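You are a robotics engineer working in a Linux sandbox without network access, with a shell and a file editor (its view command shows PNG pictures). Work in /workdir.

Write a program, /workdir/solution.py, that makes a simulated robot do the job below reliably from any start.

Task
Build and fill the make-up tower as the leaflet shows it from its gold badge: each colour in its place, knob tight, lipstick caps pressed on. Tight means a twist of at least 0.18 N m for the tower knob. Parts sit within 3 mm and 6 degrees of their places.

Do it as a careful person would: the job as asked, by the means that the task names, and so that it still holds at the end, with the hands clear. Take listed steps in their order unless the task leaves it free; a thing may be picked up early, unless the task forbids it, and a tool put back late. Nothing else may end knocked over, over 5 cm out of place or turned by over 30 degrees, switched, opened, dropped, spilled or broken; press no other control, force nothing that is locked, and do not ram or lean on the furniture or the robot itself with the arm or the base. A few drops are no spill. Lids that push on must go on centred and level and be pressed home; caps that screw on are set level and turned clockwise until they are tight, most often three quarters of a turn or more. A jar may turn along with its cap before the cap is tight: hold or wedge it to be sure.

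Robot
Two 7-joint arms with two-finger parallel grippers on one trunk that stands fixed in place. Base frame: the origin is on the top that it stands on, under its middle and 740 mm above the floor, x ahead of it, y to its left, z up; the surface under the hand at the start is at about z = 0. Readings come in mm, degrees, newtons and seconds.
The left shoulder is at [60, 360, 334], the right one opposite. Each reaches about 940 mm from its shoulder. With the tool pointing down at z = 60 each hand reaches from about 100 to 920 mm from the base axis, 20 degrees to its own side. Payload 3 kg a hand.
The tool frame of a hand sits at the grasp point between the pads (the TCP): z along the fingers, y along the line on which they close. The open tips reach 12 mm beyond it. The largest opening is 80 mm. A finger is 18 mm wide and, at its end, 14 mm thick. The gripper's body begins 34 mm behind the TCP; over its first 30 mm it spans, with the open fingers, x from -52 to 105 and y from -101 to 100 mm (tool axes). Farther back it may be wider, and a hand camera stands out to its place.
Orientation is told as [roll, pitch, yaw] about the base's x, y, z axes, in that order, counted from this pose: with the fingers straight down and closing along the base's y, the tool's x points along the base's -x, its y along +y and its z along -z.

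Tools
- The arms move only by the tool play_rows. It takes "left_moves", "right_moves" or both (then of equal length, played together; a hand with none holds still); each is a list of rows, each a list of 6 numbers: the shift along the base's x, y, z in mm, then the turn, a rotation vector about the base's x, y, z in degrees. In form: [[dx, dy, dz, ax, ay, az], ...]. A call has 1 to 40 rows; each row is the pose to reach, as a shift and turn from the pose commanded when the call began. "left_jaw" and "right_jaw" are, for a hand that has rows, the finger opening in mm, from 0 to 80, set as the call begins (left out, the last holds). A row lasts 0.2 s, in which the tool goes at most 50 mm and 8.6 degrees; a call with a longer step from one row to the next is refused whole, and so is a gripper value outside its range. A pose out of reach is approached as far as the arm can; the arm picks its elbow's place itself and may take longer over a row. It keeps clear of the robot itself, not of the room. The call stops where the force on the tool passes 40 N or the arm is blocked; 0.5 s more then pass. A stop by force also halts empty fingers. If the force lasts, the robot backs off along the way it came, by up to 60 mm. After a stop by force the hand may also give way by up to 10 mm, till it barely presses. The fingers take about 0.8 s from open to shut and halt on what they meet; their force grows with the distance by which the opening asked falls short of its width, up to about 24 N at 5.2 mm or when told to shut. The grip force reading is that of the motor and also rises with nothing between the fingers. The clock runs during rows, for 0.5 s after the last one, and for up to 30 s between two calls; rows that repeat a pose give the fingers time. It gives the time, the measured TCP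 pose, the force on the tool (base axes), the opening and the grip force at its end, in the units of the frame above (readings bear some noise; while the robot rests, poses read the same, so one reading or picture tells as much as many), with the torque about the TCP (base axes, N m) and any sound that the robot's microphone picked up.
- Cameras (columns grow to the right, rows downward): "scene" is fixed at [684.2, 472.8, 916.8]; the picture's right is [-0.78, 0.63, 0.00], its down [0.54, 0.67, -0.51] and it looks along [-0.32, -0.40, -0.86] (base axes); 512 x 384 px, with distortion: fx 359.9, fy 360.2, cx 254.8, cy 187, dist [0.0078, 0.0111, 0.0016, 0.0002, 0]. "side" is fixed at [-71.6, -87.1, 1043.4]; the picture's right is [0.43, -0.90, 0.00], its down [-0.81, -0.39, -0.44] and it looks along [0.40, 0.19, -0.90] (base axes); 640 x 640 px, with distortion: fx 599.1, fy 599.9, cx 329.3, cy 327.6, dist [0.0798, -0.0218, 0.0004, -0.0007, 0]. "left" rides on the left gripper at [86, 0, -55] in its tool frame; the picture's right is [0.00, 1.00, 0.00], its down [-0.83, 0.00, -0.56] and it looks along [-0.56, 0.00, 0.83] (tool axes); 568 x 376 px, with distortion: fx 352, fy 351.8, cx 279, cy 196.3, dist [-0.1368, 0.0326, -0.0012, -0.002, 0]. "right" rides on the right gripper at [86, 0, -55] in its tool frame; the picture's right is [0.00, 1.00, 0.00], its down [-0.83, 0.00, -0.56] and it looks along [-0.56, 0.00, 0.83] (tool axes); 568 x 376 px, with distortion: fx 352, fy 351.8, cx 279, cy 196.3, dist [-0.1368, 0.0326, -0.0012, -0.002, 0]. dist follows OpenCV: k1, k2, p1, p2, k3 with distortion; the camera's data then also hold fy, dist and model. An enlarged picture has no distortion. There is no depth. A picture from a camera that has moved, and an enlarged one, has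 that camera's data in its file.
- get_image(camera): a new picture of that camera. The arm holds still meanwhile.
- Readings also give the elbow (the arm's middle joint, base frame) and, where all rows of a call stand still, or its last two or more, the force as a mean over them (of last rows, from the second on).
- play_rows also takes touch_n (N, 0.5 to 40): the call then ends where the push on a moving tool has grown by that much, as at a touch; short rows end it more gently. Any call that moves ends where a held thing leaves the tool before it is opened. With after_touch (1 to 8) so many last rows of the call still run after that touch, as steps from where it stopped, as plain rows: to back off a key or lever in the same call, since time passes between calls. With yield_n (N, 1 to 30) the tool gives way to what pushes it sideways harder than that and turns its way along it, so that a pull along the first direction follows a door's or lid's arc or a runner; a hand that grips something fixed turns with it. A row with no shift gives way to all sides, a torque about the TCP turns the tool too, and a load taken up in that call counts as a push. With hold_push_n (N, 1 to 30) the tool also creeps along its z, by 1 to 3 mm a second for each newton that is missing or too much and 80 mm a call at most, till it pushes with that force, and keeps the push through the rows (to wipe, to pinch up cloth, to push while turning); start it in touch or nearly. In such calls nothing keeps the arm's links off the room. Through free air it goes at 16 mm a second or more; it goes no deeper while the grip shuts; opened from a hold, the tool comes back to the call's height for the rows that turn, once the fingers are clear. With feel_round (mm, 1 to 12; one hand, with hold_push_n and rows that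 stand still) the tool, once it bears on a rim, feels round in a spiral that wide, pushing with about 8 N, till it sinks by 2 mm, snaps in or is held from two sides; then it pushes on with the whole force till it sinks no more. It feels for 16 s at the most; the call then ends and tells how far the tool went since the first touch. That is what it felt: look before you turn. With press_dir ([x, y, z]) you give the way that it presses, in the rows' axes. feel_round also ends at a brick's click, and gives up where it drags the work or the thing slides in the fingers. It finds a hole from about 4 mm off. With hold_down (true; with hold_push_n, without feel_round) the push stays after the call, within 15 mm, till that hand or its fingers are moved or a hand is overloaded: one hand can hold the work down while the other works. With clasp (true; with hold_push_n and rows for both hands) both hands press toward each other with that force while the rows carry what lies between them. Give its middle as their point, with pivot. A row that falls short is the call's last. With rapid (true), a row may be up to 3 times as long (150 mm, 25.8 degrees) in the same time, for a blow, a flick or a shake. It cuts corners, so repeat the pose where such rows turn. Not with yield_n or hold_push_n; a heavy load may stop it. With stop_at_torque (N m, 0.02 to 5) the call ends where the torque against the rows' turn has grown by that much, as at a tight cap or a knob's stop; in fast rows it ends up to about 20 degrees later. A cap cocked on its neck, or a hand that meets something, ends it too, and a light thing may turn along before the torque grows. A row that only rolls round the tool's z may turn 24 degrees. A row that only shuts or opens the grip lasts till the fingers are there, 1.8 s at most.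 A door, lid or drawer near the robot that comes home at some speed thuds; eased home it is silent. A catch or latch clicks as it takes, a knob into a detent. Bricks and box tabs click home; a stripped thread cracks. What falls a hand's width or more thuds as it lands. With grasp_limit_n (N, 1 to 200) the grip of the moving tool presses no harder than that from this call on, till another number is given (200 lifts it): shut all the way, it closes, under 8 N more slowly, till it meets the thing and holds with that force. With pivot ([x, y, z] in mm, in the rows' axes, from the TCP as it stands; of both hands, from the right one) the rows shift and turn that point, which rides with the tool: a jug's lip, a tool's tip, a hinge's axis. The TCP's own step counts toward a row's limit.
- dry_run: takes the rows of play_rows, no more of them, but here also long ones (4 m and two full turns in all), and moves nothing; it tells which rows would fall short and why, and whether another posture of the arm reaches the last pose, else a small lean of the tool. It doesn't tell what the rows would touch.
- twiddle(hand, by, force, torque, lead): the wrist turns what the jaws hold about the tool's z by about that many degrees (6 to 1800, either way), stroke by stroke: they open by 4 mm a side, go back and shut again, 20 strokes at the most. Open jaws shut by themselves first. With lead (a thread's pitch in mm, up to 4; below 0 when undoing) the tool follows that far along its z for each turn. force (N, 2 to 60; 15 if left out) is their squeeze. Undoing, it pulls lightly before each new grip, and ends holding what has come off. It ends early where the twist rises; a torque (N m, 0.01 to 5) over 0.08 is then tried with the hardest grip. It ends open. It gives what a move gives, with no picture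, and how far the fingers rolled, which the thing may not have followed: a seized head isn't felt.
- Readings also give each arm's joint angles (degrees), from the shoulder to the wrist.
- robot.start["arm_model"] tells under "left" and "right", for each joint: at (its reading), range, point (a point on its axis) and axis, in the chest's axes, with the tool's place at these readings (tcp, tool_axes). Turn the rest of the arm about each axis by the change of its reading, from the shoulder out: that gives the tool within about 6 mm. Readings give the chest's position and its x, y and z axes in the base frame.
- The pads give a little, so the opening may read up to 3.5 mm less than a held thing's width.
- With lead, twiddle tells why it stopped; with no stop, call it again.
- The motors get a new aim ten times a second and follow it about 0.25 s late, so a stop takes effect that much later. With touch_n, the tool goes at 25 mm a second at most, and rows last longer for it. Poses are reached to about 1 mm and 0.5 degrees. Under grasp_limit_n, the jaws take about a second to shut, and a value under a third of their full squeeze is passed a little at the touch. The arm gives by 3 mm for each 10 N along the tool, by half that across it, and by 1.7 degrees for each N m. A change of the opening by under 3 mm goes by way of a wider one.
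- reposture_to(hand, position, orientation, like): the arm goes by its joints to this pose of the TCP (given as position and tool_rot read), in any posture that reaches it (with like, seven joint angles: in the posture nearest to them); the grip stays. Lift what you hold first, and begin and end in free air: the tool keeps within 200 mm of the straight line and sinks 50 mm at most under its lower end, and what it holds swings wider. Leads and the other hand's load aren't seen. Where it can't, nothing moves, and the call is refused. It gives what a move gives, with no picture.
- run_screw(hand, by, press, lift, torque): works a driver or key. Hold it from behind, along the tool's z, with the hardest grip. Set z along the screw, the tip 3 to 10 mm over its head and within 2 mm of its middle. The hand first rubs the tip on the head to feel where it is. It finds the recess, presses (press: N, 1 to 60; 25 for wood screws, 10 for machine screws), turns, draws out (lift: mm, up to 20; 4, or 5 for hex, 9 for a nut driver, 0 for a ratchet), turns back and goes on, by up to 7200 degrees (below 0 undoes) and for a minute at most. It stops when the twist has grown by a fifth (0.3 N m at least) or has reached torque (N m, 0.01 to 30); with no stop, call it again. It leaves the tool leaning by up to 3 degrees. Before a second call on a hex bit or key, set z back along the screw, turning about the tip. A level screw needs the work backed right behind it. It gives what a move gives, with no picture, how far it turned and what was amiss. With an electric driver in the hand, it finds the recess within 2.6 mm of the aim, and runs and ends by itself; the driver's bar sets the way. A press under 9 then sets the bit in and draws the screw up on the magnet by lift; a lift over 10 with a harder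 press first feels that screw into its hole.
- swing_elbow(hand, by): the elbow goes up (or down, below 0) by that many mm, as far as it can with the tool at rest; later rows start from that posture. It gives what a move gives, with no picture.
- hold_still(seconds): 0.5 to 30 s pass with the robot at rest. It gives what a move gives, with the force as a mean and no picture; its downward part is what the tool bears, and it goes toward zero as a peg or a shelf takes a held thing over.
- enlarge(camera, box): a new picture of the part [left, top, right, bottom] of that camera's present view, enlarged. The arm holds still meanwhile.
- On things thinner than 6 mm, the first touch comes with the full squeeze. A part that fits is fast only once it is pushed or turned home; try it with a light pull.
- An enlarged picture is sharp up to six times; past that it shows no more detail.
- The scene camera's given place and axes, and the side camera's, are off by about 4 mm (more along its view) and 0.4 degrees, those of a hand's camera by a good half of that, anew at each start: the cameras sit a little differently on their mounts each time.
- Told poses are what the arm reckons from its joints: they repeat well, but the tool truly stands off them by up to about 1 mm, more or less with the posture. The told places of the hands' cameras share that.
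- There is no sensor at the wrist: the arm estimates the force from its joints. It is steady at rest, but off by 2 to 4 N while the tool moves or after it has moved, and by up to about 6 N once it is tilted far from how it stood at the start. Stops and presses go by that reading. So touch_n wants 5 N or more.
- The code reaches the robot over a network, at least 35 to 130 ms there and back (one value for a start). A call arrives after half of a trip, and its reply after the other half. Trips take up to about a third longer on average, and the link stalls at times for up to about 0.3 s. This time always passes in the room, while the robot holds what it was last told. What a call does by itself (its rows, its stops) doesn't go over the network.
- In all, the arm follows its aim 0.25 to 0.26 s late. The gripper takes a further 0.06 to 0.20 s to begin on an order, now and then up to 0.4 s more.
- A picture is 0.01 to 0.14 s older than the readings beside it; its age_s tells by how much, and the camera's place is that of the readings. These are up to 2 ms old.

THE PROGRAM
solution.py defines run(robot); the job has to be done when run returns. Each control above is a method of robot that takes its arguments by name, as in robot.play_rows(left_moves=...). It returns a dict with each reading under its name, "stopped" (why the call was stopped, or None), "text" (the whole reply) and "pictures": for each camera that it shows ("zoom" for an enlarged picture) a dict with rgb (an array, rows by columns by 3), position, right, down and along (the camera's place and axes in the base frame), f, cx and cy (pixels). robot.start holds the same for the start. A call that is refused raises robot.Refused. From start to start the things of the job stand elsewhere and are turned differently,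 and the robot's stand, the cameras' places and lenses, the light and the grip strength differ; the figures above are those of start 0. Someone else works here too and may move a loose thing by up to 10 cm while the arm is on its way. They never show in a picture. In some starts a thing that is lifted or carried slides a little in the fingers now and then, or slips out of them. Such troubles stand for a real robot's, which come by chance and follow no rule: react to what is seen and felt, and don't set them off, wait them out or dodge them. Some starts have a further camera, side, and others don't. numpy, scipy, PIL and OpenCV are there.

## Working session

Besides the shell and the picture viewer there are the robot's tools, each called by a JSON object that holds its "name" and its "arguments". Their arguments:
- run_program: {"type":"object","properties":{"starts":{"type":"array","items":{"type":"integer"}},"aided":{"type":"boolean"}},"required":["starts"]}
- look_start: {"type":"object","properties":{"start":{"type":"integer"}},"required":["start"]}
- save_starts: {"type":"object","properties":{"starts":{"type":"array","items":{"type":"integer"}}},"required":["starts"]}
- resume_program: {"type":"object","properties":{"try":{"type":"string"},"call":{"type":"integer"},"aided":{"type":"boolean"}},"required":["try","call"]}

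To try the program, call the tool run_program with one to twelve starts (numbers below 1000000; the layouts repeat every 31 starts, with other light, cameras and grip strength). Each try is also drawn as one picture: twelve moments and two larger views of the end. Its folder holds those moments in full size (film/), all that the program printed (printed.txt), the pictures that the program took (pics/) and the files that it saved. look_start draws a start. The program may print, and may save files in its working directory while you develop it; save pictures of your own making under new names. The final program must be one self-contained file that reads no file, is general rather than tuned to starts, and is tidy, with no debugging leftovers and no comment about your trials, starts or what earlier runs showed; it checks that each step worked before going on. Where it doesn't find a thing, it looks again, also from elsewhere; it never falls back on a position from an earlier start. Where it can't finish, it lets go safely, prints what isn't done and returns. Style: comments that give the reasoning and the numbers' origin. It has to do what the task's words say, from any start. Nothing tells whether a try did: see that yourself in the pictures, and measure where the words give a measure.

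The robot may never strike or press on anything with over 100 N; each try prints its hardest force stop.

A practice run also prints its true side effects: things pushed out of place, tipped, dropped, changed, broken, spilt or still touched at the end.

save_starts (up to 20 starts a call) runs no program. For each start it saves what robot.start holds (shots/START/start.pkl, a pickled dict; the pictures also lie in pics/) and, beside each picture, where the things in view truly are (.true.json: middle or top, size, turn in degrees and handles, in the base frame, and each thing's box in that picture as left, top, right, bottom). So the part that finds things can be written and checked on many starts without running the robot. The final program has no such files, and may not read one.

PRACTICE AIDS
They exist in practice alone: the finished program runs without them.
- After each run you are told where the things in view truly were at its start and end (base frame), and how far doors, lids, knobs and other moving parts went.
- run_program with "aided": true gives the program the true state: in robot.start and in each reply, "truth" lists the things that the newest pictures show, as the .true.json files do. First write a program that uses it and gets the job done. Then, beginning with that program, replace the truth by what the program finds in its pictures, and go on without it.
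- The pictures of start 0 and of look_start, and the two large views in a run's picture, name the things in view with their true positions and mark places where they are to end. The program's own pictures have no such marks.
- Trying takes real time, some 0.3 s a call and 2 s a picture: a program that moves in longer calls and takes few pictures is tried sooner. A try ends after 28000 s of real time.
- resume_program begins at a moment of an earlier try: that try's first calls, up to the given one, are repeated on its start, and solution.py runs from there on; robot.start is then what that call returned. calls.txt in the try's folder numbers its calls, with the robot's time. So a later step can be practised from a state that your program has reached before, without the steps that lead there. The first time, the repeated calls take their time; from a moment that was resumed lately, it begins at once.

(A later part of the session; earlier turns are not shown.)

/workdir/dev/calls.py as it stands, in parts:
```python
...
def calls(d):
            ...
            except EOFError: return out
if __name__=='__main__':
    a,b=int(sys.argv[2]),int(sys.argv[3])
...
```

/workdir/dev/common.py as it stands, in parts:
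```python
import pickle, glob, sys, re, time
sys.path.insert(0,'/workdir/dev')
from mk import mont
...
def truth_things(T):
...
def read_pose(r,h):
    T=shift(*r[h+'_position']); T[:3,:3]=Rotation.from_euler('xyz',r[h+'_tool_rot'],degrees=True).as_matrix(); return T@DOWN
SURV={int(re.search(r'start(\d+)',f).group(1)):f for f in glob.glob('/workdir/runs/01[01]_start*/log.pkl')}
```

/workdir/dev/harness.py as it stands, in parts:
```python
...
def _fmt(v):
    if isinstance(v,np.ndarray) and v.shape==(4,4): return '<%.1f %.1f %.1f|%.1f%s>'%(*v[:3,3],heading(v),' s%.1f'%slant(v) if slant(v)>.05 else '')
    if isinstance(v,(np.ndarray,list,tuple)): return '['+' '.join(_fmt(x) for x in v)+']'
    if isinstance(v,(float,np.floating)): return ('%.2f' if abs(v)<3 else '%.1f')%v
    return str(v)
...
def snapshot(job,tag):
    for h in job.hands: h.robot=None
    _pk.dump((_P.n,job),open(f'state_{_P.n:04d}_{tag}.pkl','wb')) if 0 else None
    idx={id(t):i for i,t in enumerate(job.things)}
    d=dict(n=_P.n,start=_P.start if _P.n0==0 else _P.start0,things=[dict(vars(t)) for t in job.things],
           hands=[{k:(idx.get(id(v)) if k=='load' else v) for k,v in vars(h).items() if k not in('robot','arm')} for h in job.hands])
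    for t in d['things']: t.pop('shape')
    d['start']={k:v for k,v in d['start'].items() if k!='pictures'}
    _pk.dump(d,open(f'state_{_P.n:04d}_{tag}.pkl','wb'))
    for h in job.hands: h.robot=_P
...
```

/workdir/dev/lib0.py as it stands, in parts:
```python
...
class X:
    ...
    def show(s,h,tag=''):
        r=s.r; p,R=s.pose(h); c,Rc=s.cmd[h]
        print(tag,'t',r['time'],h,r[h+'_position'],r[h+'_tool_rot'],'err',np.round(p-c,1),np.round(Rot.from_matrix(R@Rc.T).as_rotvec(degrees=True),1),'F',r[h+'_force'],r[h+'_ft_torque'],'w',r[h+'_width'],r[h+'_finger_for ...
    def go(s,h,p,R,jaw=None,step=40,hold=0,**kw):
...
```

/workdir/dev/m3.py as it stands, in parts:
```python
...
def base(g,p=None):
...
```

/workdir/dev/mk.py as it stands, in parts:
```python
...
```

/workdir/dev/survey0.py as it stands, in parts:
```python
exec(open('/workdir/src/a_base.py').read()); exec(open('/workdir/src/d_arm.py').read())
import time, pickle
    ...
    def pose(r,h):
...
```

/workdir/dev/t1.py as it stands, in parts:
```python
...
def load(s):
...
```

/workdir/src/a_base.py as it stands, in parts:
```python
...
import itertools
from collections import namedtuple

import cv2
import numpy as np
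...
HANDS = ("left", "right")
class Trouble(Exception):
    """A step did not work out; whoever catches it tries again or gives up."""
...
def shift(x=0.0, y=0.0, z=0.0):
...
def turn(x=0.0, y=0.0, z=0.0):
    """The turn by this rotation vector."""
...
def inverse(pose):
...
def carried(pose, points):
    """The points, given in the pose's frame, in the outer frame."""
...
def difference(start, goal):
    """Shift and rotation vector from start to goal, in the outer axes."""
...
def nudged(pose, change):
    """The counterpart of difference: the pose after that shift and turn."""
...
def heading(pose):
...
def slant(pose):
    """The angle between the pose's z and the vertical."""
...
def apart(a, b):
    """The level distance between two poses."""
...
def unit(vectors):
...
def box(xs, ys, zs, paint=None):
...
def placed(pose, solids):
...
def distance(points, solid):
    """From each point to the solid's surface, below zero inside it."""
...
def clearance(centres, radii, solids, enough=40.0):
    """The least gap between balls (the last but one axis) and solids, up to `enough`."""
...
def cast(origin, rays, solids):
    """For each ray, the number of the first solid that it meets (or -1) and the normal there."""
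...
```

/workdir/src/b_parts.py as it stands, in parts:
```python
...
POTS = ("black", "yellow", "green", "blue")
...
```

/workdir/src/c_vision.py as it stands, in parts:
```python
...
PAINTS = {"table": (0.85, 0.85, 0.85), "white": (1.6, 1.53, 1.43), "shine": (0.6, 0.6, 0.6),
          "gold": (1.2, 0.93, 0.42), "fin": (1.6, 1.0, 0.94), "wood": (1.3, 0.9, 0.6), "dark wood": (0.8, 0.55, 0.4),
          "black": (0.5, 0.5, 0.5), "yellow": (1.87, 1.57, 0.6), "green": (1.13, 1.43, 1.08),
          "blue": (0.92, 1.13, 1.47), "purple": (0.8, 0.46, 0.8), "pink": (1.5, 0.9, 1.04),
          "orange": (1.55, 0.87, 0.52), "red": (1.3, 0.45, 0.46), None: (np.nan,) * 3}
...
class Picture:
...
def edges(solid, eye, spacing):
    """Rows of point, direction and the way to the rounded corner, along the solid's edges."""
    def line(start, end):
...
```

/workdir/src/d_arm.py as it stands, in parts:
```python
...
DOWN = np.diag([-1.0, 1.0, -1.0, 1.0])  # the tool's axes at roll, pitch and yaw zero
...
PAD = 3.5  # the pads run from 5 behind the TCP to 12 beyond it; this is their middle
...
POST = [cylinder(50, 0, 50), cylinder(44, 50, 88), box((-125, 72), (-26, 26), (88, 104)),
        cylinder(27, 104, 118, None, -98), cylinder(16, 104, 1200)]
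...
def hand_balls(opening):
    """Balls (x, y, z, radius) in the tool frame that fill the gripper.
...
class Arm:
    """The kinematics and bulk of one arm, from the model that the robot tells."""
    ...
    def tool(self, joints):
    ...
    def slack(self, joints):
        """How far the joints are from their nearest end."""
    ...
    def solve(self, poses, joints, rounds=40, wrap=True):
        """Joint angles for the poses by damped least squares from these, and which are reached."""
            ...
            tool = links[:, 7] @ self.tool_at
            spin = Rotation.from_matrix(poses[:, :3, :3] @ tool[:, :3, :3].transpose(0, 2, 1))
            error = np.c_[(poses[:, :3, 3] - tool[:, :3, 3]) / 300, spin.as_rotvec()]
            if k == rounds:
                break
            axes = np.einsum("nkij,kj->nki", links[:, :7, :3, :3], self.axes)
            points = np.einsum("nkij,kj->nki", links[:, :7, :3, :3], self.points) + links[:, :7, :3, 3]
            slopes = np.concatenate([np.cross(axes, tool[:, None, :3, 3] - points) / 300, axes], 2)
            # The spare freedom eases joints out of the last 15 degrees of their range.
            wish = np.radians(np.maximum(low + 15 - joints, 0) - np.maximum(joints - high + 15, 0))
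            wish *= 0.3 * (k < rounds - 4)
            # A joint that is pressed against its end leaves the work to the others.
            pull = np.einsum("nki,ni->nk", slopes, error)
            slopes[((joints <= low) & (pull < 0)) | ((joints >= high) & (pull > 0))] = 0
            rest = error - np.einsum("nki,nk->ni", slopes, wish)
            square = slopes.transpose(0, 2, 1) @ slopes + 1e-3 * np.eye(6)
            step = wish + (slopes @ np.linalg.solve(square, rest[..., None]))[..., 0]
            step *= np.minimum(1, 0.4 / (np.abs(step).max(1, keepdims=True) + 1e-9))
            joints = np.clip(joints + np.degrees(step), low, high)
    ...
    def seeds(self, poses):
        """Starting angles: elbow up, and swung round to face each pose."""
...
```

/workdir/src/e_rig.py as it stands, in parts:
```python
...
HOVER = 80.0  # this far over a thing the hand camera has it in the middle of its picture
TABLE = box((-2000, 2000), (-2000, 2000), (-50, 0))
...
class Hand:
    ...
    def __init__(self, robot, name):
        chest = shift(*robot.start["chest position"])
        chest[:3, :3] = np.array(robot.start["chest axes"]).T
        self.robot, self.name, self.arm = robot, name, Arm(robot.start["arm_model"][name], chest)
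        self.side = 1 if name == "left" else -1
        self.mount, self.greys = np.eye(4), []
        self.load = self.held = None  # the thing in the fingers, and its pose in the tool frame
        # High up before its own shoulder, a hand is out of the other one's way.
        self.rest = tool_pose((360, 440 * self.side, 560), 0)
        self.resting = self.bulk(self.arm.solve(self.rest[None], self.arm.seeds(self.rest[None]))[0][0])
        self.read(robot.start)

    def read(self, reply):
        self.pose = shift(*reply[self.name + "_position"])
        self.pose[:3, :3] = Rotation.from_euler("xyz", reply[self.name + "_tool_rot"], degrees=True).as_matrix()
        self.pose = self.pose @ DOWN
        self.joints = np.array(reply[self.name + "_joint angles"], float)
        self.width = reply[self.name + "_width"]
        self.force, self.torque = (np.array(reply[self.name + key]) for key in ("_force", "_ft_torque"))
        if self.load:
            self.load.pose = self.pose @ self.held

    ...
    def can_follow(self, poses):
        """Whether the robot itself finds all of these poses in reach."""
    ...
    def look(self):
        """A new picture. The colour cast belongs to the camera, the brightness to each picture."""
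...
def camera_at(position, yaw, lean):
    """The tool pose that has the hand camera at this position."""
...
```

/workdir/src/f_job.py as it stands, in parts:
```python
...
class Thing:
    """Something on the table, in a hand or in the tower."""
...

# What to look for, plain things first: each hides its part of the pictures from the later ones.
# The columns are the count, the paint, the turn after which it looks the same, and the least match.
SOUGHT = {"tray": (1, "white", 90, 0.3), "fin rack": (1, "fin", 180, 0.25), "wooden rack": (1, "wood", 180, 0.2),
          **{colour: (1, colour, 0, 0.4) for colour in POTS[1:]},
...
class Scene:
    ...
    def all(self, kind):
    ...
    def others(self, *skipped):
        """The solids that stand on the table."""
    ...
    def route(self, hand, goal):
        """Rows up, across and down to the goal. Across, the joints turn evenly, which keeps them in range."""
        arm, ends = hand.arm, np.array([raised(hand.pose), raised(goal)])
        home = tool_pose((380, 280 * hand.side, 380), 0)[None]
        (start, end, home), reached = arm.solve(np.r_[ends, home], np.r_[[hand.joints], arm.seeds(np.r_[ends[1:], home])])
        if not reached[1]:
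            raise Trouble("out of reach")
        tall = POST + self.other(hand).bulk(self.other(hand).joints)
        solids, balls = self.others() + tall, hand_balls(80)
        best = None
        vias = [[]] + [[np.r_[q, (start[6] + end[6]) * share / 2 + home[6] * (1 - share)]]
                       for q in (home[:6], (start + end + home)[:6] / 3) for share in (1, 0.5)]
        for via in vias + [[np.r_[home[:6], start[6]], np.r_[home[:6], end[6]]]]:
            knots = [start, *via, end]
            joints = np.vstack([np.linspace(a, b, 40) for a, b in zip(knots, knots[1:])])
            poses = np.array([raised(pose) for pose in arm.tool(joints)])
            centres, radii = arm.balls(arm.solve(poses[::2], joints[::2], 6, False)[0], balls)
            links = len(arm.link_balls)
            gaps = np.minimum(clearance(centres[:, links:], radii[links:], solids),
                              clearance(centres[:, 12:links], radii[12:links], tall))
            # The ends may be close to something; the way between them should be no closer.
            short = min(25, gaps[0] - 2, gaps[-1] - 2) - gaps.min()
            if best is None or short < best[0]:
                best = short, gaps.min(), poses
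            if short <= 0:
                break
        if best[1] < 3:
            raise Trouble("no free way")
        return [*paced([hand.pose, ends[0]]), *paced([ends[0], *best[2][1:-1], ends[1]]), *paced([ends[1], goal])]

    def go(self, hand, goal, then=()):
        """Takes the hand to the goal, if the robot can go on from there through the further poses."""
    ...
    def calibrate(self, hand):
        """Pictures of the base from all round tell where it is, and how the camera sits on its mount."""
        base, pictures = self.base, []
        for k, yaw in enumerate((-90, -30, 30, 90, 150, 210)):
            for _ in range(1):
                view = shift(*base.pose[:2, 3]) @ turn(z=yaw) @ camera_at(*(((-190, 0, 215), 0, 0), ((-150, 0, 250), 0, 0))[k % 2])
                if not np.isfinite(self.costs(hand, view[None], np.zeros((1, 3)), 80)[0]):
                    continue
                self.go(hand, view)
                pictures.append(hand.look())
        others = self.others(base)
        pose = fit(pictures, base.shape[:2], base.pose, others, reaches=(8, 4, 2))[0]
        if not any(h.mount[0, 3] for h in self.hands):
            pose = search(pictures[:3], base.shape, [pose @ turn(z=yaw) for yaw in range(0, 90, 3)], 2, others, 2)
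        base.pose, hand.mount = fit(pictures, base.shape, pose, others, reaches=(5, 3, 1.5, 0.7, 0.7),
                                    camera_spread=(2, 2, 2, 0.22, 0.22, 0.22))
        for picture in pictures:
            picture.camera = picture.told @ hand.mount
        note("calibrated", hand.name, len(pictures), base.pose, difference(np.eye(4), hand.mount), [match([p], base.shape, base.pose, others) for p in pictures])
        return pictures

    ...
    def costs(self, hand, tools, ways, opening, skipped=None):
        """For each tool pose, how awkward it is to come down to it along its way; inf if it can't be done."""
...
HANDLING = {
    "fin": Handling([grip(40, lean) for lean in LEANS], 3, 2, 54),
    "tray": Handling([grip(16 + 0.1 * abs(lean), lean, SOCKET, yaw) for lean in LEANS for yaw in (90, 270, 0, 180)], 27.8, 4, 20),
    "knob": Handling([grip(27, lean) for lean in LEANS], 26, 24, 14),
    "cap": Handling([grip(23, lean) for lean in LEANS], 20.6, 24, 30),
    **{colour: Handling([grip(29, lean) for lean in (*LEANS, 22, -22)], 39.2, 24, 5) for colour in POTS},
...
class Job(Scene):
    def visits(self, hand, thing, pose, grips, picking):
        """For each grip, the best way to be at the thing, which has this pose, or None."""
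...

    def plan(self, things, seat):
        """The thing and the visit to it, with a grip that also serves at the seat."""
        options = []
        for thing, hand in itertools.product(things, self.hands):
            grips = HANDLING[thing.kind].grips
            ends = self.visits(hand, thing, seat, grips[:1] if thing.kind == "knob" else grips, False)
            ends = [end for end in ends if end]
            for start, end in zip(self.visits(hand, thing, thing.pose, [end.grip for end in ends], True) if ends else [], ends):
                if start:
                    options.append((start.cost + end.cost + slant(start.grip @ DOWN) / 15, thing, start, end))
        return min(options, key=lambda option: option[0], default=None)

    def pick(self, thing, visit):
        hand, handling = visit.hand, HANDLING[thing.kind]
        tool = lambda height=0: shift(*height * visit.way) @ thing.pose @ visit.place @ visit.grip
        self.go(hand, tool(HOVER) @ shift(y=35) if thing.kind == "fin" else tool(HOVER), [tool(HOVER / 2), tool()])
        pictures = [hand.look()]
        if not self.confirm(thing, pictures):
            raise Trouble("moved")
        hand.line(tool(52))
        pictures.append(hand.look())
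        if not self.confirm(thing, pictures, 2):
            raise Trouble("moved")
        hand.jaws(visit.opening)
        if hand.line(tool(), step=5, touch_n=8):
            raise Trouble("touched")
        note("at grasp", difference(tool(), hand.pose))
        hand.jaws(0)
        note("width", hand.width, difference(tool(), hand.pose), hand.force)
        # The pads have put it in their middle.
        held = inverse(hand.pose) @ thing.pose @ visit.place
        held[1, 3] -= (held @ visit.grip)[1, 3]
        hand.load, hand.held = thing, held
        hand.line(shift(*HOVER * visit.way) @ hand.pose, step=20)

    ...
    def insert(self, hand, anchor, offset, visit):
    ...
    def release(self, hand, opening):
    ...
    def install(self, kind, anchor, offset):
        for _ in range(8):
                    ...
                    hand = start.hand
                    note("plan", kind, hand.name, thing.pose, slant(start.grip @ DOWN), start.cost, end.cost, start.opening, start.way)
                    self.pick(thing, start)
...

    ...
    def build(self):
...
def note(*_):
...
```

```bash
cd /workdir; export OMP_NUM_THREADS=1; cat > dev/mock.py <<'E'
"""Kinematic stand-in for the robot: python3 dev/mock.py '[0,1]' [blind] [events]"""
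import sys,os,json,glob,pickle,time
sys.path.insert(0,'/workdir/dev')
from common import *
class Mock:
    Refused=RuntimeError
    def __init__(s,n,events=None):
        s.start=pickle.load(open(f'/workdir/shots/{n}/start.pkl','rb')); st=s.start; s.rng=rng=np.random.default_rng(n)
        T=truth_things(json.load(open(f'/workdir/shots/{n}/pics/000_scene.true.json'))['things'])
        s.things=[Thing(k,p) for k,p in T]; fins=[p for k,p in T if k=='fin']
        r=fins[0].copy(); r[:3,3]=np.mean([p[:3,3] for p in fins],0)*[1,1,0]; s.things.append(Thing('fin rack',r))
        s.things.append(Thing('leaflet',shift(640,0,0)))
        s.arm={h:Arm(st['arm_model'][h],shift(*st['chest position'])) for h in HANDS}
        s.fixed=POST+[x for h in HANDS for x in s.arm[h].foot]
        for k in ('wooden rack','knob','cap','cap'):
            while True:
                p=shift(rng.uniform(120,520),rng.uniform(-450,100),0)@turn(z=rng.uniform(0,180)*(k=='wooden rack'))
                pts=carried(p,[[x,0,10] for x in ((-90,-45,0,45,90) if k=='wooden rack' else (0,))])
                if clearance(pts,np.zeros(len(pts)),s.solids(),90)>50: s.things.append(Thing(k,p)); break
        s.pose={h:read_pose(st,h) for h in HANDS}; s.q={h:np.array(st[h+'_joint angles']) for h in HANDS}
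        s.w={h:80. for h in HANDS}; s.load={h:None for h in HANDS}; s.n=0; s.t=0; s.rays=None; s.events=events or {}; s.lifts=0; s.warn=[]
        s.base=next(t for t in s.things if t.kind=='base')
    def solids(s,*skip): return s.fixed+[x for t in s.things if t not in skip for x in t.solids()]
    def reply(s,stopped=None):
        r=dict(stopped=stopped,text='',time=s.t)
        for h in HANDS:
            r[h+'_position']=s.pose[h][:3,3].tolist(); r[h+'_tool_rot']=Rotation.from_matrix((s.pose[h]@DOWN)[:3,:3]).as_euler('xyz',degrees=True).tolist()
            r[h+'_joint angles']=s.q[h].tolist(); r[h+'_width']=s.w[h]; r[h+'_force']=[0,0,0]; r[h+'_ft_torque']=[0,0,0]; r[h+'_finger_force']=20
        return r
    def follow(s,h,rows):
        q=s.q[h]; out=[]
        for row in rows:
            P=nudged(s.pose[h],np.array(row)); qq,ok=s.arm[h].solve(P[None],q[None],14,False); q=qq[0]
            e=difference(s.arm[h].tool(qq)[0],P); out.append((P,q,np.abs(e).max()<2 and s.arm[h].slack(q)>-1))
        return out
    def dry_run(s,**k):
        s.n+=1; h=next(iter(k))[:-6]; return dict(text='ok' if all(o[2] for o in s.follow(h,k[h+'_moves'])) else 'would fall short',stopped=None)
    def support(s,t):
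        if apart(t.pose,s.base.pose)>80 or slant(t.pose)>20: return 4*(t.kind=='fin' and any(apart(t.pose,r.pose)<60 for r in s.things if r.kind=='fin rack'))
        return dict(fin=14,tray=70,knob=76,cap=110).get(t.kind,14 if t.kind in POTS else 76)
    def lowest(s,t): return min(edges(x,np.array([0,0,1e3]),4)[:,0,2].min() for x in t.solids())
    def play_rows(s,**k):
        s.n+=1; stopped=None
        for h in HANDS:
            if h+'_moves' not in k: continue
            rows=np.array(k[h+'_moves']); assert len(rows)<=40
            P=[s.pose[h]]+[nudged(s.pose[h],r) for r in rows]; d=np.array([difference(a,b) for a,b in zip(P,P[1:])])
            assert np.linalg.norm(d[:,:3],axis=1).max()<=50,d
            assert all(np.linalg.norm(x[3:])<=8.6 or (np.linalg.norm(x[3:])<=24 and np.linalg.norm(np.cross(x[3:],p[:3,2]))<.5) for x,p in zip(d,P)),d
            if h+'_jaw' in k: s.jaw(h,k[h+'_jaw'])
            for P,q,ok in s.follow(h,rows):
                if not ok: s.warn.append(f'{s.n} {h} short {np.round(P[:3,3])} {np.round(q)}'); break
                up=P[2,3]-s.pose[h][2,3]; s.pose[h],s.q[h]=P,q; s.t+=.2
                t=s.load[h] and s.load[h][0]
                if t:
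                    t.pose=P@s.load[h][1]; low=s.lowest(t)-s.support(t)
                    if low<0 and up<0 and ('touch_n' in k or 'hold_push_n' in k):
                        s.pose[h]=shift(z=-low)@P; t.pose=s.pose[h]@s.load[h][1]; stopped='touch' if 'touch_n' in k else None
                    if t.pose[2,3]>60 and s.lifts in s.events and up>0: stopped=s.event(h,s.events.pop(s.lifts))
                b=hand_balls(s.w[h]); near=[x for x in s.things if x is t or distance(P[:3,3],x.solids()[0]._replace(bore=0))<8 or x.kind=='tray' and apart(x.pose,P)<50 and P[2,3]-x.pose[2,3]<45]
                g=clearance(carried(P,b[:,:3]),b[:,3],[TABLE]+s.solids(*near))
                if g<-.3: s.warn.append(f'{s.n} {h} hit {g:.1f} {np.round(P[:3,3])}')
                if stopped: break
            if 'stop_at_torque' in k and not stopped and s.rng.random()<.5: stopped='torque'
        s.t+=.5; return s.reply(stopped)
    def event(s,h,e):
        t=s.load[h][0]
        if e=='slide': s.load[h]=(t,shift(0,0,3)@turn(y=8)@s.load[h][1]); return None
        s.load[h]=None; s.w[h]=0
        while True:
            p=shift(*(t.pose[:2,3]+s.rng.normal(0,50,2)))@turn(z=s.rng.uniform(0,360))
            if clearance(carried(p,[[0,0,10]]),np.zeros(1),s.solids(t),90)>(60 if t.kind in('tray','fin') else 45): break
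        t.pose=p@RESTS[t.kind][e]; return 'the held thing left the tool'
    def jaw(s,h,w):
        P=s.pose[h]
        if s.load[h] and w>s.w[h]:
            t=s.load[h][0]; t.pose=shift(z=s.support(t)-s.lowest(t))@t.pose; s.load[h]=None
        if s.load[h]: return
        if w<s.w[h]:
            ys=np.arange(-s.w[h]/2,s.w[h]/2,.1); pts=carried(P,np.c_[0*ys,ys,0*ys+PAD])
            for t in s.things:
                inside=ys[np.min([distance(pts,x) for x in t.solids()],0)<0]
                if len(inside) and t.kind in HANDLING and np.ptp(inside)>w:
                    t.pose=P@shift(y=-(inside[0]+inside[-1])/2)@inverse(P)@t.pose; s.load[h]=(t,inverse(P)@t.pose); s.w[h]=np.ptp(inside)-.6; s.lifts+=1; return
        s.w[h]=w
    def twiddle(s,hand,**k): s.n+=1; s.jaw(hand,s.w[hand]+8); return s.reply()
    def hold_still(s,**k): s.n+=1; return s.reply()
    def get_image(s,camera):
        s.n+=1; d=dict(s.start['pictures'][camera]); M=shift(86,0,-55); M[:3,:3]=np.column_stack([[0,1,0],[-.8273,0,-.5618],[-.5618,0,.8273]]); P=s.pose[camera]; C=P@M
        d.update(position=C[:3,3],right=C[:3,0],down=C[:3,1],along=C[:3,2])
        if BLIND: d['rgb']=np.full((8,8,3),100,np.uint8); return dict(pictures={camera:d})
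        if s.rays is None:
            g=np.stack(np.meshgrid(np.arange(568.),np.arange(376.)),-1).reshape(-1,1,2)
            u=cv2.undistortPoints(g,np.array([[d['f'],0,d['cx']],[0,d['fy'],d['cy']],[0,0,1]]),d['dist'])[:,0]; s.rays=unit(np.c_[u,np.ones(len(u))])
        w=s.w[camera]/2; S=s.solids()+placed(P,[box((-9,9),(k*w,k*(w+14)),(-34,12)) for k in(-1,1)])
        S=[x._replace(paint='white') if x.half.max()==215 else x for x in S if np.linalg.norm(x.pose[:3,3]-C[:3,3])<900]
        which,nor,_=cast(C[:3,3],s.rays@C[:3,:3].T,S)
        col=np.nan_to_num(np.array([PAINTS[x.paint] for x in S]+[(1,1,1)]),nan=.3); col[[x.paint=='black' for x in S]+[False]]=.25
        im=col[which]*(.55+.45*nor[:,2:].clip(0)+.08*nor[:,:1])*110
        d['rgb']=np.clip(cv2.GaussianBlur(im.reshape(376,568,3),(0,0),.6)+s.rng.normal(0,1.5,(376,568,3)),0,255).astype(np.uint8)
        return dict(pictures={camera:d})
def _fmt(v):
    if isinstance(v,np.ndarray) and v.shape==(4,4): return '<%.1f %.1f %.1f|%.1f%s>'%(*v[:3,3],heading(v),' s%.1f'%slant(v) if slant(v)>.05 else '')
    if isinstance(v,(np.ndarray,list,tuple)): return '['+' '.join(_fmt(x) for x in v)+']'
    if isinstance(v,(float,np.floating)): return ('%.2f' if abs(v)<3 else '%.1f')%v
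    return str(v)
if __name__=='__main__':
    BLIND='blind' in sys.argv; events=eval(sys.argv[-1]) if '{' in sys.argv[-1] else {}
    import common
    for n in eval(sys.argv[1]):
        R=Mock(n,dict(events)); t0=time.time(); log=open(f'/tmp/mock{n}.txt','w',buffering=1)
        common.note=lambda *a: log.write('%d '%R.n+' '.join(_fmt(x) for x in a)+'\n')
        job=Job(R)
        if BLIND:
            exec(open('/workdir/dev/blind.py').read())
        try: job.build(); res='ok'
        except Exception:
            import traceback; res=traceback.format_exc()[-700:]
        print(n,res,'calls',R.n,'sim',round(R.t),'cpu',round(time.time()-t0),R.warn[:3],flush=True)
E
cat > dev/blind.py <<'E'
def _survey():
    job.things=[Thing(t.kind,t.pose.copy()) for t in R.things]; job.base=job.all('base')[0]
def _confirm(thing,pictures,*a,**k):
    t=min((t for t in R.things if t.kind==thing.kind),key=lambda t:apart(t.pose,thing.pose))
    return apart(t.pose,thing.pose)<12
job.survey=_survey; job.confirm=_confirm; job.see_load=lambda hand:None
E
python3 - <<'E'
def sub(f,a,b,n=1):
    s=open(f).read(); assert s.count(a)>=1,(f,a); open(f,'w').write(s.replace(a,b))
sub('dev/harness.py',"not in('robot','arm')","not in('robot','arm','resting')")
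J='src/f_job.py'
sub(J,'''            for _ in range(1):
                view = shift(*base.pose[:2, 3]) @ turn(z=yaw) @ camera_at(*(((-190, 0, 215), 0, 0), ((-150, 0, 250), 0, 0))[k % 2])
                if not np.isfinite(self.costs(hand, view[None], np.zeros((1, 3)), 80)[0]):
                    continue
                self.go(hand, view)
                pictures.append(hand.look())
''','''            view = shift(*base.pose[:2, 3]) @ turn(z=yaw) @ camera_at(((-190, 0, 215), (-150, 0, 250))[k % 2], 0, 0)
            if self.costs(hand, view[None], np.zeros((1, 3)), 80)[0] < 3:
                with suppress(Trouble):
                    self.go(hand, view, [view])
                    pictures.append(hand.look())
''')
sub('src/a_base.py','from collections import namedtuple\n','from collections import namedtuple\nfrom contextlib import suppress\n')
E
(python3 dev/mock.py '[2]' > /tmp/m1.txt 2>&1 &) ; python3 dev/mock.py '[1,4,23]' blind; sleep 45; cat /tmp/m1.txt; grep -E "plan|trouble" /tmp/mock{1,2}.txt | cut -c1-150
```

```text
1  shift(RING, 0, FLOOR))
    ~~~~~~~~~~~~^^^^^^^^^^^^^^^^^^^^^^^^^^^^^^^^^^^^^^^^^^^^^^^^^^^^^^^^^^
  File "/workdir/src/f_job.py", line 353, in install
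    self.insert(hand, anchor, offset, end)
    ~~~~~~~~~~~^^^^^^^^^^^^^^^^^^^^^^^^^^^
  File "/workdir/src/f_job.py", line 320, in insert
    self.go(hand, tool(handling.entry + 50), [tool(0)])
                  ~~~~^^^^^^^^^^^^^^^^^^^^^
  File "/workdir/src/f_job.py", line 318, in <lambda>
    tool = lambda height, x=0: anchor.pose @ offset @ shift(x, 0, height) @ visit.place @ inverse(hand.held)
                                                                            ^^^^^^^^^^^
AttributeError: 'NoneType' object has no attribute 'place'
 calls 94 sim 131 cpu 6 []
4 ok calls 177 sim 239 cpu 13 []
23 ok calls 135 sim 182 cpu 22 []
2 Traceback (most recent call last):
  File "/workdir/dev/mock.py", line 116, in <module>
    try: job.build(); res='ok'
         ~~~~~~~~~^^
  File "/workdir/src/f_job.py", line 371, in build
    self.survey()
    ~~~~~~~~~~~^^
  File "/workdir/src/f_job.py", line 113, in survey
    raise Trouble("the leaflet wasn't found")
common.Trouble: the leaflet wasn't found
 calls 22 sim 26 cpu 3 []
/tmp/mock1.txt:0 plan fin right <258.0 152.0 4.0|-100.0> 0.00 3.7 1.08 11 [0.00 0.00 1.00]
/tmp/mock1.txt:21 plan fin right <225.0 158.0 4.0|-100.0> 0.00 3.7 1.26 11 [0.00 0.00 1.00]
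/tmp/mock1.txt:41 plan fin right <191.0 164.0 4.0|-100.0> 0.00 5.5 0.83 11 [0.00 0.00 1.00]
/tmp/mock1.txt:61 plan fin left <158.0 170.0 4.0|-100.0> 15.0 3.6 1.32 17 [-0.04 -0.25 0.97]
/tmp/mock1.txt:84 plan black left <477.0 349.0 0.0|-138.0> 22.0 0.88 3.3 53.2 [0.00 0.00 1.00]
/tmp/mock1.txt:94 trouble out of reach
```

```bash
cd /workdir; export OMP_NUM_THREADS=1; python3 - <<'E'
def sub(f,a,b,n=1):
    s=open(f).read(); assert s.count(a)>=1,(f,a); open(f,'w').write(s.replace(a,b))
J='src/f_job.py'
sub('dev/mock.py',"x._replace(paint='white') if x.half.max()==215","x._replace(paint='paper') if x.half.max()==215")
sub('dev/mock.py',"class Mock:","PAINTS['paper']=(2,2,2)\nclass Mock:")
sub('dev/mock.py',"return dict(text='ok' if all(o[2] for o in s.follow(h,k[h+'_moves'])) else 'would fall short',stopped=None)","F=s.follow(h,k[h+'_moves']); bad=[o for o in F if not o[2]]\n        if bad: s.warn.append(f'{s.n} dry {h} {np.round(bad[0][0][:3,3])} {np.round(bad[0][1])}')\n        return dict(text='would fall short' if bad else 'ok',stopped=None)")
s=open(J).read()
a=s.index('    def plan('); b=s.index('    def pick(')
s=s[:a]+'''    def plan(self, things, seat):
        """The thing to take and the visit to it; if it can be, with a grip that also serves at the seat."""
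        options = []
        for hand in self.hands:
            grips = HANDLING[things[0].kind].grips
            ends = self.visits(hand, things[0], seat, grips, False)
            for thing in things:
                for start, end in zip(self.visits(hand, thing, thing.pose, grips, True), ends):
                    if start:
                        cost = start.cost + min(end.cost if end else np.inf, 12) + slant(start.grip @ DOWN) / 15
                        options.append((cost, thing, start, end))
        if not options:
            raise Trouble("no grip was found")
        return min(options, key=lambda option: option[0])

    def set_aside(self, hand):
        """Stands the load on a free place that both hands reach, to take it anew."""
        thing = hand.load
        spots = np.array([(x, y, 10) for x in range(250, 560, 20) for y in range(-400, 401, 20)], float)
        room = clearance(spots[:, None], np.zeros(1), self.others(), 130)
        for spot in spots[np.argsort(np.hypot(spots[:, 0] - 400, spots[:, 1]) / 8 - room)[:12]]:
            visit = self.visits(hand, thing, shift(*spot[:2]), [inverse(hand.held)], False)[0]
            if visit:
                tool = shift(*spot[:2]) @ visit.place @ visit.grip
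                self.go(hand, shift(z=HOVER) @ tool, [tool])
                hand.line(shift(z=12) @ tool, step=15)
                hand.line(shift(z=-3) @ tool, step=2, touch_n=6)
                self.release(hand, visit.opening + 10)
                thing.pose = shift(*spot[:2]) @ visit.place
                return
        raise Trouble("there is no place to put it down")

'''+s[b:]
s=s.replace('''start.cost, end.cost, start.opening''','''start.cost, end and end.cost, start.opening''')
s=s.replace('''                self.insert(hand, anchor, offset, end)
''','''                if not end:
                    note("aside")
                    self.set_aside(hand)
                    continue
                self.insert(hand, anchor, offset, end)
''')
open(J,'w').write(s)
E
(python3 dev/mock.py '[2]' > /tmp/m1.txt 2>&1 &) ; python3 dev/mock.py '[1,7,9]' blind; sleep 60; cat /tmp/m1.txt; grep -E "plan|trouble|aside" /tmp/mock{1,2}.txt | cut -c1-150
```

```text
1 ok calls 195 sim 267 cpu 16 ['94 dry left [311. -39. 174.] [162. -56. -91. 132. -73.  87. -24.]']
7 self.base, turn(z=angle) @ shift(RING, 0, FLOOR))
    ~~~~~~~~~~~~^^^^^^^^^^^^^^^^^^^^^^^^^^^^^^^^^^^^^^^^^^^^^^^^^^^^^^^^^^
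  File "/workdir/src/f_job.py", line 370, in install
    self.pick(thing, start)
    ~~~~~~~~~^^^^^^^^^^^^^^
  File "/workdir/src/f_job.py", line 309, in pick
    self.go(hand, tool(HOVER) @ shift(y=35) if thing.kind == "fin" else tool(HOVER), [tool(HOVER / 2), tool()])
    ~~~~~~~^^^^^^^^^^^^^^^^^^^^^^^^^^^^^^^^^^^^^^^^^^^^^^^^^^^^^^^^^^^^^^^^^^^^^^^^^^^^^^^^^^^^^^^^^^^^^^^^^^^^
  File "/workdir/src/f_job.py", line 85, in go
    rows = self.route(hand, goal)
  File "/workdir/src/f_job.py", line 79, in route
    raise Trouble("no free way")
common.Trouble: no free way
 calls 193 sim 231 cpu 12 ['152 dry left [270. 215. 167.] [-24. -98.  81. 172.  81.  99. -17.]']
9 ok calls 177 sim 244 cpu 13 []
2 Traceback (most recent call last):
  File "/workdir/dev/mock.py", line 119, in <module>
    try: job.build(); res='ok'
         ~~~~~~~~~^^
  File "/workdir/src/f_job.py", line 395, in build
    self.survey()
    ~~~~~~~~~~~^^
  File "/workdir/src/f_job.py", line 125, in survey
    self.find_badge(close)
    ~~~~~~~~~~~~~~~^^^^^^^
  File "/workdir/src/f_job.py", line 162, in find_badge
    raise Trouble("the badge wasn't found")
common.Trouble: the badge wasn't found
 calls 57 sim 84 cpu 12 []
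/tmp/mock1.txt:0 plan fin right <258.0 152.0 4.0|-100.0> 0.00 3.7 1.08 11 [0.00 0.00 1.00]
/tmp/mock1.txt:21 plan fin right <225.0 158.0 4.0|-100.0> 0.00 3.7 1.26 11 [0.00 0.00 1.00]
/tmp/mock1.txt:41 plan fin right <191.0 164.0 4.0|-100.0> 0.00 5.5 0.83 11 [0.00 0.00 1.00]
/tmp/mock1.txt:61 plan fin left <158.0 170.0 4.0|-100.0> 15.0 3.6 1.32 17 [-0.04 -0.25 0.97]
/tmp/mock1.txt:84 plan black left <477.0 349.0 0.0|-138.0> 22.0 0.88 3.3 53.2 [0.00 0.00 1.00]
/tmp/mock1.txt:94 trouble out of reach
/tmp/mock1.txt:94 aside
/tmp/mock1.txt:101 plan black left <310.0 -220.0 0.0|0.0> 30.0 0.89 2.92 53.2 [0.00 0.00 1.00]
/tmp/mock1.txt:119 plan yellow right <308.0 312.0 0.0|-83.0> 22.0 1.01 3.1 53.2 [0.00 0.00 1.00]
/tmp/mock1.txt:138 plan green left <374.0 445.0 0.0|105.0> 22.0 0.95 3.1 53.2 [0.00 0.00 1.00]
/tmp/mock1.txt:157 plan blue right <224.0 -56.0 0.0|-101.0> 22.0 0.97 3.3 53.2 [0.00 0.00 1.00]
/tmp/mock1.txt:176 plan tray left <478.0 206.0 0.0|-91.0> 0.00 1.34 0.83 41.8 [0.00 0.00 1.00]
```

```bash
cd /workdir; export OMP_NUM_THREADS=1; python3 - <<'E'
import sys; sys.path.insert(0,'dev')
from common import *
from calls import calls
st=pickle.load(open('shots/1/start.pkl','rb')); A={h:Arm(st['arm_model'][h],shift(*st['chest position'])) for h in HANDS}
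for n,name,k,r in calls('runs/012_start1'):
    if name=='play_rows' and len(next(iter(k.values())))>6:
        h='left' if 'left_moves' in k else 'right'; P=read_pose(r,h)[None]
        print(n,h,np.round(r[h+'_position']),np.round(r[h+'_joint angles']),np.round(A[h].solve(P,A[h].seeds(P))[0][0]))
E
```

```text
1 right [ 329. -420.  560.] [ -1. -47.  -6. 125.  -4. 102.  -6.] [-13. -47.   0. 125.  -0. 101. -13.]
2 left [480. 350. 386.] [ -1.  -2.   2. 110.   1. 105.   1.] [  1.  -2.   0. 111.   1. 105.   1.]
4 left [457.  30. 394.] [ 16.   5.  19. 102.  12.  94.  34.] [ 34.   5.   1. 101.  13.  94.  33.]
6 left [264. 111. 354.] [ 18. -23.  17. 138.  26.  98.  27.] [ 36. -22.   0. 138.  22.  96.  32.]
10 left [271. 420. 353.] [ -0. -34.  -8. 146.  -8. 107.  -5.] [-10. -33.   0. 147.  -6. 106.  -9.]
12 left [329. 420. 560.] [ -0. -47.  -7. 125.  -5. 102.  -6.] [-13. -47.  -0. 125.   0. 101. -13.]
13 right [ 481. -349.  386.] [  2.  -2.  -1. 110.   1. 105.   1.] [  1.  -2.   0. 110.   1. 105.   1.]
15 right [456. -30. 395.] [ 19.   5.  16. 102.  12.  94.  34.] [ 34.   5.   1. 102.  13.  94.  33.]
17 right [ 264. -110.  354.] [ 21. -22.  14. 138.  25.  98.  28.] [ 36. -22.   0. 138.  22.  96.  32.]
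21 right [ 270. -419.  352.] [  2. -34. -10. 147.  -9. 107.  -4.] [-10. -33.   0. 147.  -6. 106.  -9.]
23 right [294.  30. 195.] [ 22.  -4.  37. 145.   4.  38.  87.] [ 59.  -3.  -0. 145.  -0.  38.  90.]
25 right [259. -53. 160.] [ 34. -13.  26. 162.  11.  30.  19.] [ 57. -12.  -0. 162.  -0.  30.  27.]
27 right [349. -66. 195.] [ 37. -10.   9. 153.   2.  37. -46.] [ 46. -10.   0. 153.  -0.  37. -44.]
29 right [438. -54. 160.] [  36.    6.    2.  140.   -0.   34. -111.] [  39.    6.    0.  140.    0.   34. -112.]
31 right [404.  31. 195.] [  39.    7.   10.  133.   -2.   41. -160.] [  49.    7.    0.  133.    0.   41. -161.]
33 right [ 431. -341.  495.] [ 10. -34.  -4. 127.  -4.  86. -46.] [  4. -34.   0. 127.  -1.  86. -48.]
34 right [ 330. -419.  560.] [ -7. -46.  -3. 125.  -2. 102. -10.] [-12. -46.  -0. 125.   0. 101. -13.]
35 left [350. 103. 160.] [ 35.  -8.   7. 158.   2.  30. -50.] [ 42.  -8.  -0. 158.  -0.  30. -48.]
37 left [295.  32. 195.] [ 32. -12.  24. 154.   8.  37.  19.] [ 54. -11.  -0. 155.  -0.  37.  25.]
39 left [260. -52. 161.] [ 26.   3.  38. 145.  -4.  32.  97.] [ 64.   2.  -0. 145.  -1.  32.  95.]
41 left [369. -66. 217.] [ 22.   6.  32. 131.  -1.  44. -69.] [ 53.   5.   1. 131.   3.  44. -72.]
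42 left [440. -53. 160.] [  15.   19.   33.  124.  -16.   40. -151.] [  47.   16.   -0.  125.   -0.   39. -162.]
44 left [406.  32. 195.] [  12.    0.   32.  141.    0.   38. -107.] [  43.    0.    0.  141.    0.   38. -107.]
46 left [329. 420. 560.] [-24. -47.   6. 125.   5. 101. -19.] [-13. -47.  -0. 125.   0. 101. -12.]
48 right [225. 157. 128.] [ 38.  21.  34. 128. -21.  35.   8.] [ 73.  18.  -0. 129.  -1.  33.  -7.]
53 right [258. 148.  48.] [ 41.  32.  25. 126. -29.  28.  10.] [ 69.  29.  -0. 127.  -0.  24. -10.]
57 right [302.  -0. 162.] [ 25.  -2.  32. 150.   1.  32.  55.] [ 56.  -2.  -0. 150.  -1.  32.  57.]
62 right [299.   0.  76.] [ 29.  14.  24. 149. -19.  19.  70.] [ 57.  13.  -0. 150.  -1.  18.  57.]
64 right [303.   0.  58.] [ 31.  18.  21. 148. -23.  17.  73.] [ 56.  16.  -0. 149.  -1.  15.  57.]
```

```bash
cd /workdir; export OMP_NUM_THREADS=1; python3 - <<'E'
def sub(f,a,b,n=1):
    s=open(f).read(); assert s.count(a)>=1,(f,a); open(f,'w').write(s.replace(a,b))
J='src/f_job.py'
sub('src/d_arm.py','''            # The spare freedom eases joints out of the last 15 degrees of their range.
            wish = np.radians(np.maximum(low + 15 - joints, 0) - np.maximum(joints - high + 15, 0))
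''','''            # The spare freedom keeps the elbow up and eases joints out of the last 15 degrees of their range.
            wish = np.radians(np.maximum(low + 15 - joints, 0) - np.maximum(joints - high + 15, 0))
            wish[:, 2] -= np.radians(joints[:, 2]) / 2
''')
sub('dev/mock.py',"        S=[x._replace(paint='paper')","        S+=placed(s.base.pose,[b for a in range(-9,10,3) for b in placed(turn(z=a),[box((86,87.4),(-2.5,2.5),(3,22),'gold')])])\n        S=[x._replace(paint='paper')")
sub(J,'''        rows = self.route(hand, goal)
        if len(then) and not hand.can_follow(rows + list(then)):
            self.refused.append((hand, then[-1]))
''','''        rows = self.route(hand, goal)
        if not rows or then and not hand.can_follow(rows + then):
            self.refused.append((hand, [goal, *then][-1]))
''')
sub(J,'''        if not reached[1]:
            raise Trouble("out of reach")''','''        if not reached[1]:
            return []''')
sub(J,'''            raise Trouble("no free way")''','''            return []''')
E
(python3 dev/mock.py '[2]' > /tmp/m1.txt 2>&1 &) ; python3 dev/mock.py '[1,7]' blind; sleep 100; cat /tmp/m1.txt; tail -5 /tmp/mock2.txt | cut -c1-150; python3 dev/build.py
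```

```text
1 ok calls 178 sim 247 cpu 13 []
7 ll last):
  File "/workdir/dev/mock.py", line 120, in <module>
    try: job.build(); res='ok'
         ~~~~~~~~~^^
  File "/workdir/src/f_job.py", line 399, in build
    self.install(colour, self.base, turn(z=angle) @ shift(RING, 0, FLOOR))
    ~~~~~~~~~~~~^^^^^^^^^^^^^^^^^^^^^^^^^^^^^^^^^^^^^^^^^^^^^^^^^^^^^^^^^^
  File "/workdir/src/f_job.py", line 367, in install
    _, thing, start, end = self.plan([t for t in self.all(kind) if not t.seated], anchor.pose @ offset)
                           ~~~~~~~~~^^^^^^^^^^^^^^^^^^^^^^^^^^^^^^^^^^^^^^^^^^^^^^^^^^^^^^^^^^^^^^^^^^^
  File "/workdir/src/f_job.py", line 286, in plan
    raise Trouble("no grip was found")
common.Trouble: no grip was found
 calls 194 sim 233 cpu 22 ['152 dry left [270. 215. 167.] [-24. -98.  81. 172.  81.  99. -17.]']
2 ok calls 268 sim 349 cpu 63 []
262 confirm base [0.08 -0.12 -0.15 0.00 0.00 0.08] 0.28
263 stage 22 None [0.00 0.00 22.0 0.00 0.00 0.00] [0 0 0] 27.1
264 stage -2 touch [0.00 0.00 0.15 0.00 0.00 0.00] [0 0 0] 27.1
268 confirm base [-0.01 0.39 0.00 0.00 0.00 -0.36] 0.85
268 confirm tray [0.06 -0.33 0.00 0.00 0.00 0.36] 0.77
```

{"name": "run_program", "arguments": {"starts": [1,2,4], "aided": true}}

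```text
start 1: the program ran to its end; ended at 274 s after 172 calls; force stops 0; side effects: none; picture: runs/014_start1/film.png
truly, at the start (base frame, mm): make-up tower base middle [350.0, 0.0, 45.0], turned -90.0 degrees; divider fin middle [158.0, 170.0, 32.0], turned -100.0 degrees; blue night cream pot middle [224.0, -56.0, 17.0], turned -101.0 degrees; red lipstick middle [453.0, -189.0, 32.0], turned -50.0 degrees; divider fin middle [191.0, 164.0, 32.0], turned -100.0 degrees; green clay mask pot middle [374.0, 445.0, 17.0], turned 105.0 degrees; pink lipstick middle [404.0, -330.0, 32.0], turned -176.0 degrees; divider fin middle [225.0, 158.0, 32.0], turned -100.0 degrees; yellow lip butter pot middle [308.0, 312.0, 17.0], turned -83.0 degrees; purple lipstick middle [215.0, -130.0, 32.0], turned 76.0 degrees; divider fin middle [258.0, 152.0, 32.0], turned -100.0 degrees; black eye gel pot middle [477.0, 349.0, 17.0], turned -138.0 degrees; orange lipstick middle [475.0, -279.0, 32.0], turned -17.0 degrees; lipstick tray middle [478.0, 206.0, 11.0], turned -91.0 degrees; gold lipstick cap middle [534.0, 40.0, 19.0], turned -117.0 degrees; gold lipstick cap middle [198.0, -360.0, 19.0], turned 40.0 degrees
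truly, at the end (base frame, mm): make-up tower base middle [351.0, -1.0, 45.0], turned -90.0 degrees; divider fin middle [351.0, 46.0, 42.0], turned 91.0 degrees; blue night cream pot middle [224.0, -56.0, 17.0], turned -101.0 degrees; red lipstick middle [453.0, -189.0, 32.0], turned -50.0 degrees; divider fin middle [399.0, -1.0, 42.0], turned 180.0 degrees; green clay mask pot middle [374.0, 445.0, 17.0], turned 105.0 degrees; pink lipstick middle [404.0, -330.0, 32.0], turned -176.0 degrees; divider fin middle [351.0, -50.0, 42.0], turned -90.0 degrees; yellow lip butter pot middle [260.0, 292.0, 17.0], turned -89.0 degrees; purple lipstick middle [215.0, -130.0, 32.0], turned 76.0 degrees; divider fin middle [304.0, -1.0, 42.0], turned 179.0 degrees; black eye gel pot middle [314.0, -39.0, 31.0], turned 86.0 degrees; orange lipstick middle [475.0, -279.0, 32.0], turned -17.0 degrees; lipstick tray middle [478.0, 206.0, 11.0], turned -91.0 degrees; gold lipstick cap middle [534.0, 40.0, 19.0], turned -117.0 degrees; gold lipstick cap middle [198.0, -360.0, 19.0], turned 40.0 degrees
@ shift(RING, 0, FLOOR))
    ~~~~~~~~~~~~^^^^^^^^^^^^^^^^^^^^^^^^^^^^^^^^^^^^^^^^^^^^^^^^^^^^^^^^^^
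  File "solution.py", line 1265, in _install
    r=_inst(self,kind,*a,**k); snapshot(self,kind); return r
  File "solution.py", line 1184, in install
    self.pick(thing, start)
    ~~~~~~~~~^^^^^^^^^^^^^^
  File "solution.py", line 1130, in pick
    raise Trouble("moved")
<run_path>.Trouble: moved

start 2: the program ran to its end; ended at 431 s after 271 calls; force stops 0; side effects: tower tray is still touched; picture: runs/014_start2/film.png
truly, at the start (base frame, mm): make-up tower base middle [243.0, 39.0, 45.0], turned 90.0 degrees; divider fin middle [154.0, 191.0, 32.0], turned -84.0 degrees; blue night cream pot middle [326.0, 300.0, 17.0], turned -146.0 degrees; red lipstick middle [470.0, -47.0, 32.0], turned 38.0 degrees; divider fin middle [187.0, 194.0, 32.0], turned -84.0 degrees; green clay mask pot middle [238.0, 351.0, 17.0], turned -21.0 degrees; pink lipstick middle [123.0, -227.0, 32.0], turned -88.0 degrees; divider fin middle [221.0, 198.0, 32.0], turned -84.0 degrees; yellow lip butter pot middle [36.0, 206.0, 17.0], turned 108.0 degrees; purple lipstick middle [366.0, -38.0, 32.0], turned -17.0 degrees; divider fin middle [255.0, 202.0, 32.0], turned -84.0 degrees; black eye gel pot middle [328.0, 196.0, 17.0], turned 159.0 degrees; orange lipstick middle [223.0, -94.0, 32.0], turned 65.0 degrees; lipstick tray middle [442.0, 58.0, 11.0], turned -88.0 degrees; gold lipstick cap middle [285.0, -226.0, 19.0], turned 111.0 degrees; gold lipstick cap middle [499.0, -288.0, 19.0], turned -84.0 degrees
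truly, at the end (base frame, mm): make-up tower base middle [241.0, 39.0, 45.0], turned 90.0 degrees; divider fin middle [240.0, -8.0, 42.0], turned -90.0 degrees; blue night cream pot middle [273.0, -2.0, 38.0], turned -162.0 degrees; red lipstick middle [470.0, -47.0, 32.0], turned 38.0 degrees; divider fin middle [193.0, 39.0, 42.0], turned 1.0 degrees; green clay mask pot middle [203.0, 75.0, 31.0], turned 126.0 degrees; pink lipstick middle [123.0, -227.0, 32.0], turned -88.0 degrees; divider fin middle [240.0, 87.0, 42.0], turned -90.0 degrees; yellow lip butter pot middle [205.0, 2.0, 33.0], turned 49.0 degrees; purple lipstick middle [366.0, -38.0, 32.0], turned -17.0 degrees; divider fin middle [297.0, 17.0, 28.0], turned 174.0 degrees; black eye gel pot middle [279.0, 76.0, 31.0], turned -156.0 degrees; orange lipstick middle [223.0, -94.0, 32.0], turned 65.0 degrees; lipstick tray middle [241.0, 39.0, 150.0], turned -180.0 degrees; gold lipstick cap middle [285.0, -226.0, 19.0], turned 111.0 degrees; gold lipstick cap middle [499.0, -288.0, 19.0], turned -84.0 degrees
 in build
    tray = self.install("tray", self.base, shift(z=DECK))
  File "solution.py", line 1265, in _install
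    r=_inst(self,kind,*a,**k); snapshot(self,kind); return r
  File "solution.py", line 1191, in install
    self.insert(hand, anchor, offset, end)
    ~~~~~~~~~~~^^^^^^^^^^^^^^^^^^^^^^^^^^^
  File "solution.py", line 1157, in insert
    raise Trouble("moved")
<run_path>.Trouble: moved

start 4: the program ran to its end; ended at 234 s after 144 calls; force stops 0; side effects: none; picture: runs/014_start4/film.png
truly, at the start (base frame, mm): make-up tower base middle [471.0, 35.0, 45.0], turned 175.0 degrees; divider fin middle [246.0, 216.0, 32.0], turned -109.0 degrees; blue night cream pot middle [294.0, -11.0, 17.0], turned -39.0 degrees; red lipstick middle [481.0, -325.0, 32.0], turned 56.0 degrees; divider fin middle [278.0, 205.0, 32.0], turned -109.0 degrees; green clay mask pot middle [233.0, 388.0, 17.0], turned -140.0 degrees; pink lipstick middle [320.0, -134.0, 32.0], turned -167.0 degrees; divider fin middle [311.0, 194.0, 32.0], turned -109.0 degrees; yellow lip butter pot middle [229.0, 111.0, 17.0], turned -126.0 degrees; purple lipstick middle [300.0, -434.0, 32.0], turned 41.0 degrees; divider fin middle [343.0, 183.0, 32.0], turned -109.0 degrees; black eye gel pot middle [382.0, 428.0, 17.0], turned 3.0 degrees; orange lipstick middle [261.0, 49.0, 32.0], turned 74.0 degrees; lipstick tray middle [509.0, 229.0, 11.0], turned -78.0 degrees; gold lipstick cap middle [162.0, -236.0, 19.0], turned 24.0 degrees; gold lipstick cap middle [512.0, -212.0, 19.0], turned -160.0 degrees
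truly, at the end (base frame, mm): make-up tower base middle [471.0, 35.0, 45.0], turned 175.0 degrees; divider fin middle [390.0, -268.0, 2.0], turned 180.0 degrees; blue night cream pot middle [294.0, -11.0, 17.0], turned -39.0 degrees; red lipstick middle [481.0, -325.0, 32.0], turned 56.0 degrees; divider fin middle [466.0, -13.0, 42.0], turned -95.0 degrees; green clay mask pot middle [233.0, 388.0, 17.0], turned -140.0 degrees; pink lipstick middle [320.0, -134.0, 32.0], turned -167.0 degrees; divider fin middle [423.0, 39.0, 42.0], turned 175.0 degrees; yellow lip butter pot middle [229.0, 111.0, 17.0], turned -126.0 degrees; purple lipstick middle [300.0, -434.0, 32.0], turned 41.0 degrees; divider fin middle [476.0, 92.0, 47.0], turned -95.0 degrees; black eye gel pot middle [382.0, 428.0, 17.0], turned 3.0 degrees; orange lipstick middle [261.0, 49.0, 32.0], turned 74.0 degrees; lipstick tray middle [509.0, 229.0, 11.0], turned -78.0 degrees; gold lipstick cap middle [162.0, -236.0, 19.0], turned 24.0 degrees; gold lipstick cap middle [512.0, -212.0, 19.0], turned -160.0 degrees
MIDDLE, 0, FLOOR))
    ~~~~~~~~~~~~^^^^^^^^^^^^^^^^^^^^^^^^^^^^^^^^^^^^^^^^^^^^^^^^^^^^^^^^^^^^^^^^
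  File "solution.py", line 1265, in _install
    r=_inst(self,kind,*a,**k); snapshot(self,kind); return r
  File "solution.py", line 1184, in install
    self.pick(thing, start)
    ~~~~~~~~~^^^^^^^^^^^^^^
  File "solution.py", line 1126, in pick
    raise Trouble("moved")
<run_path>.Trouble: moved
```

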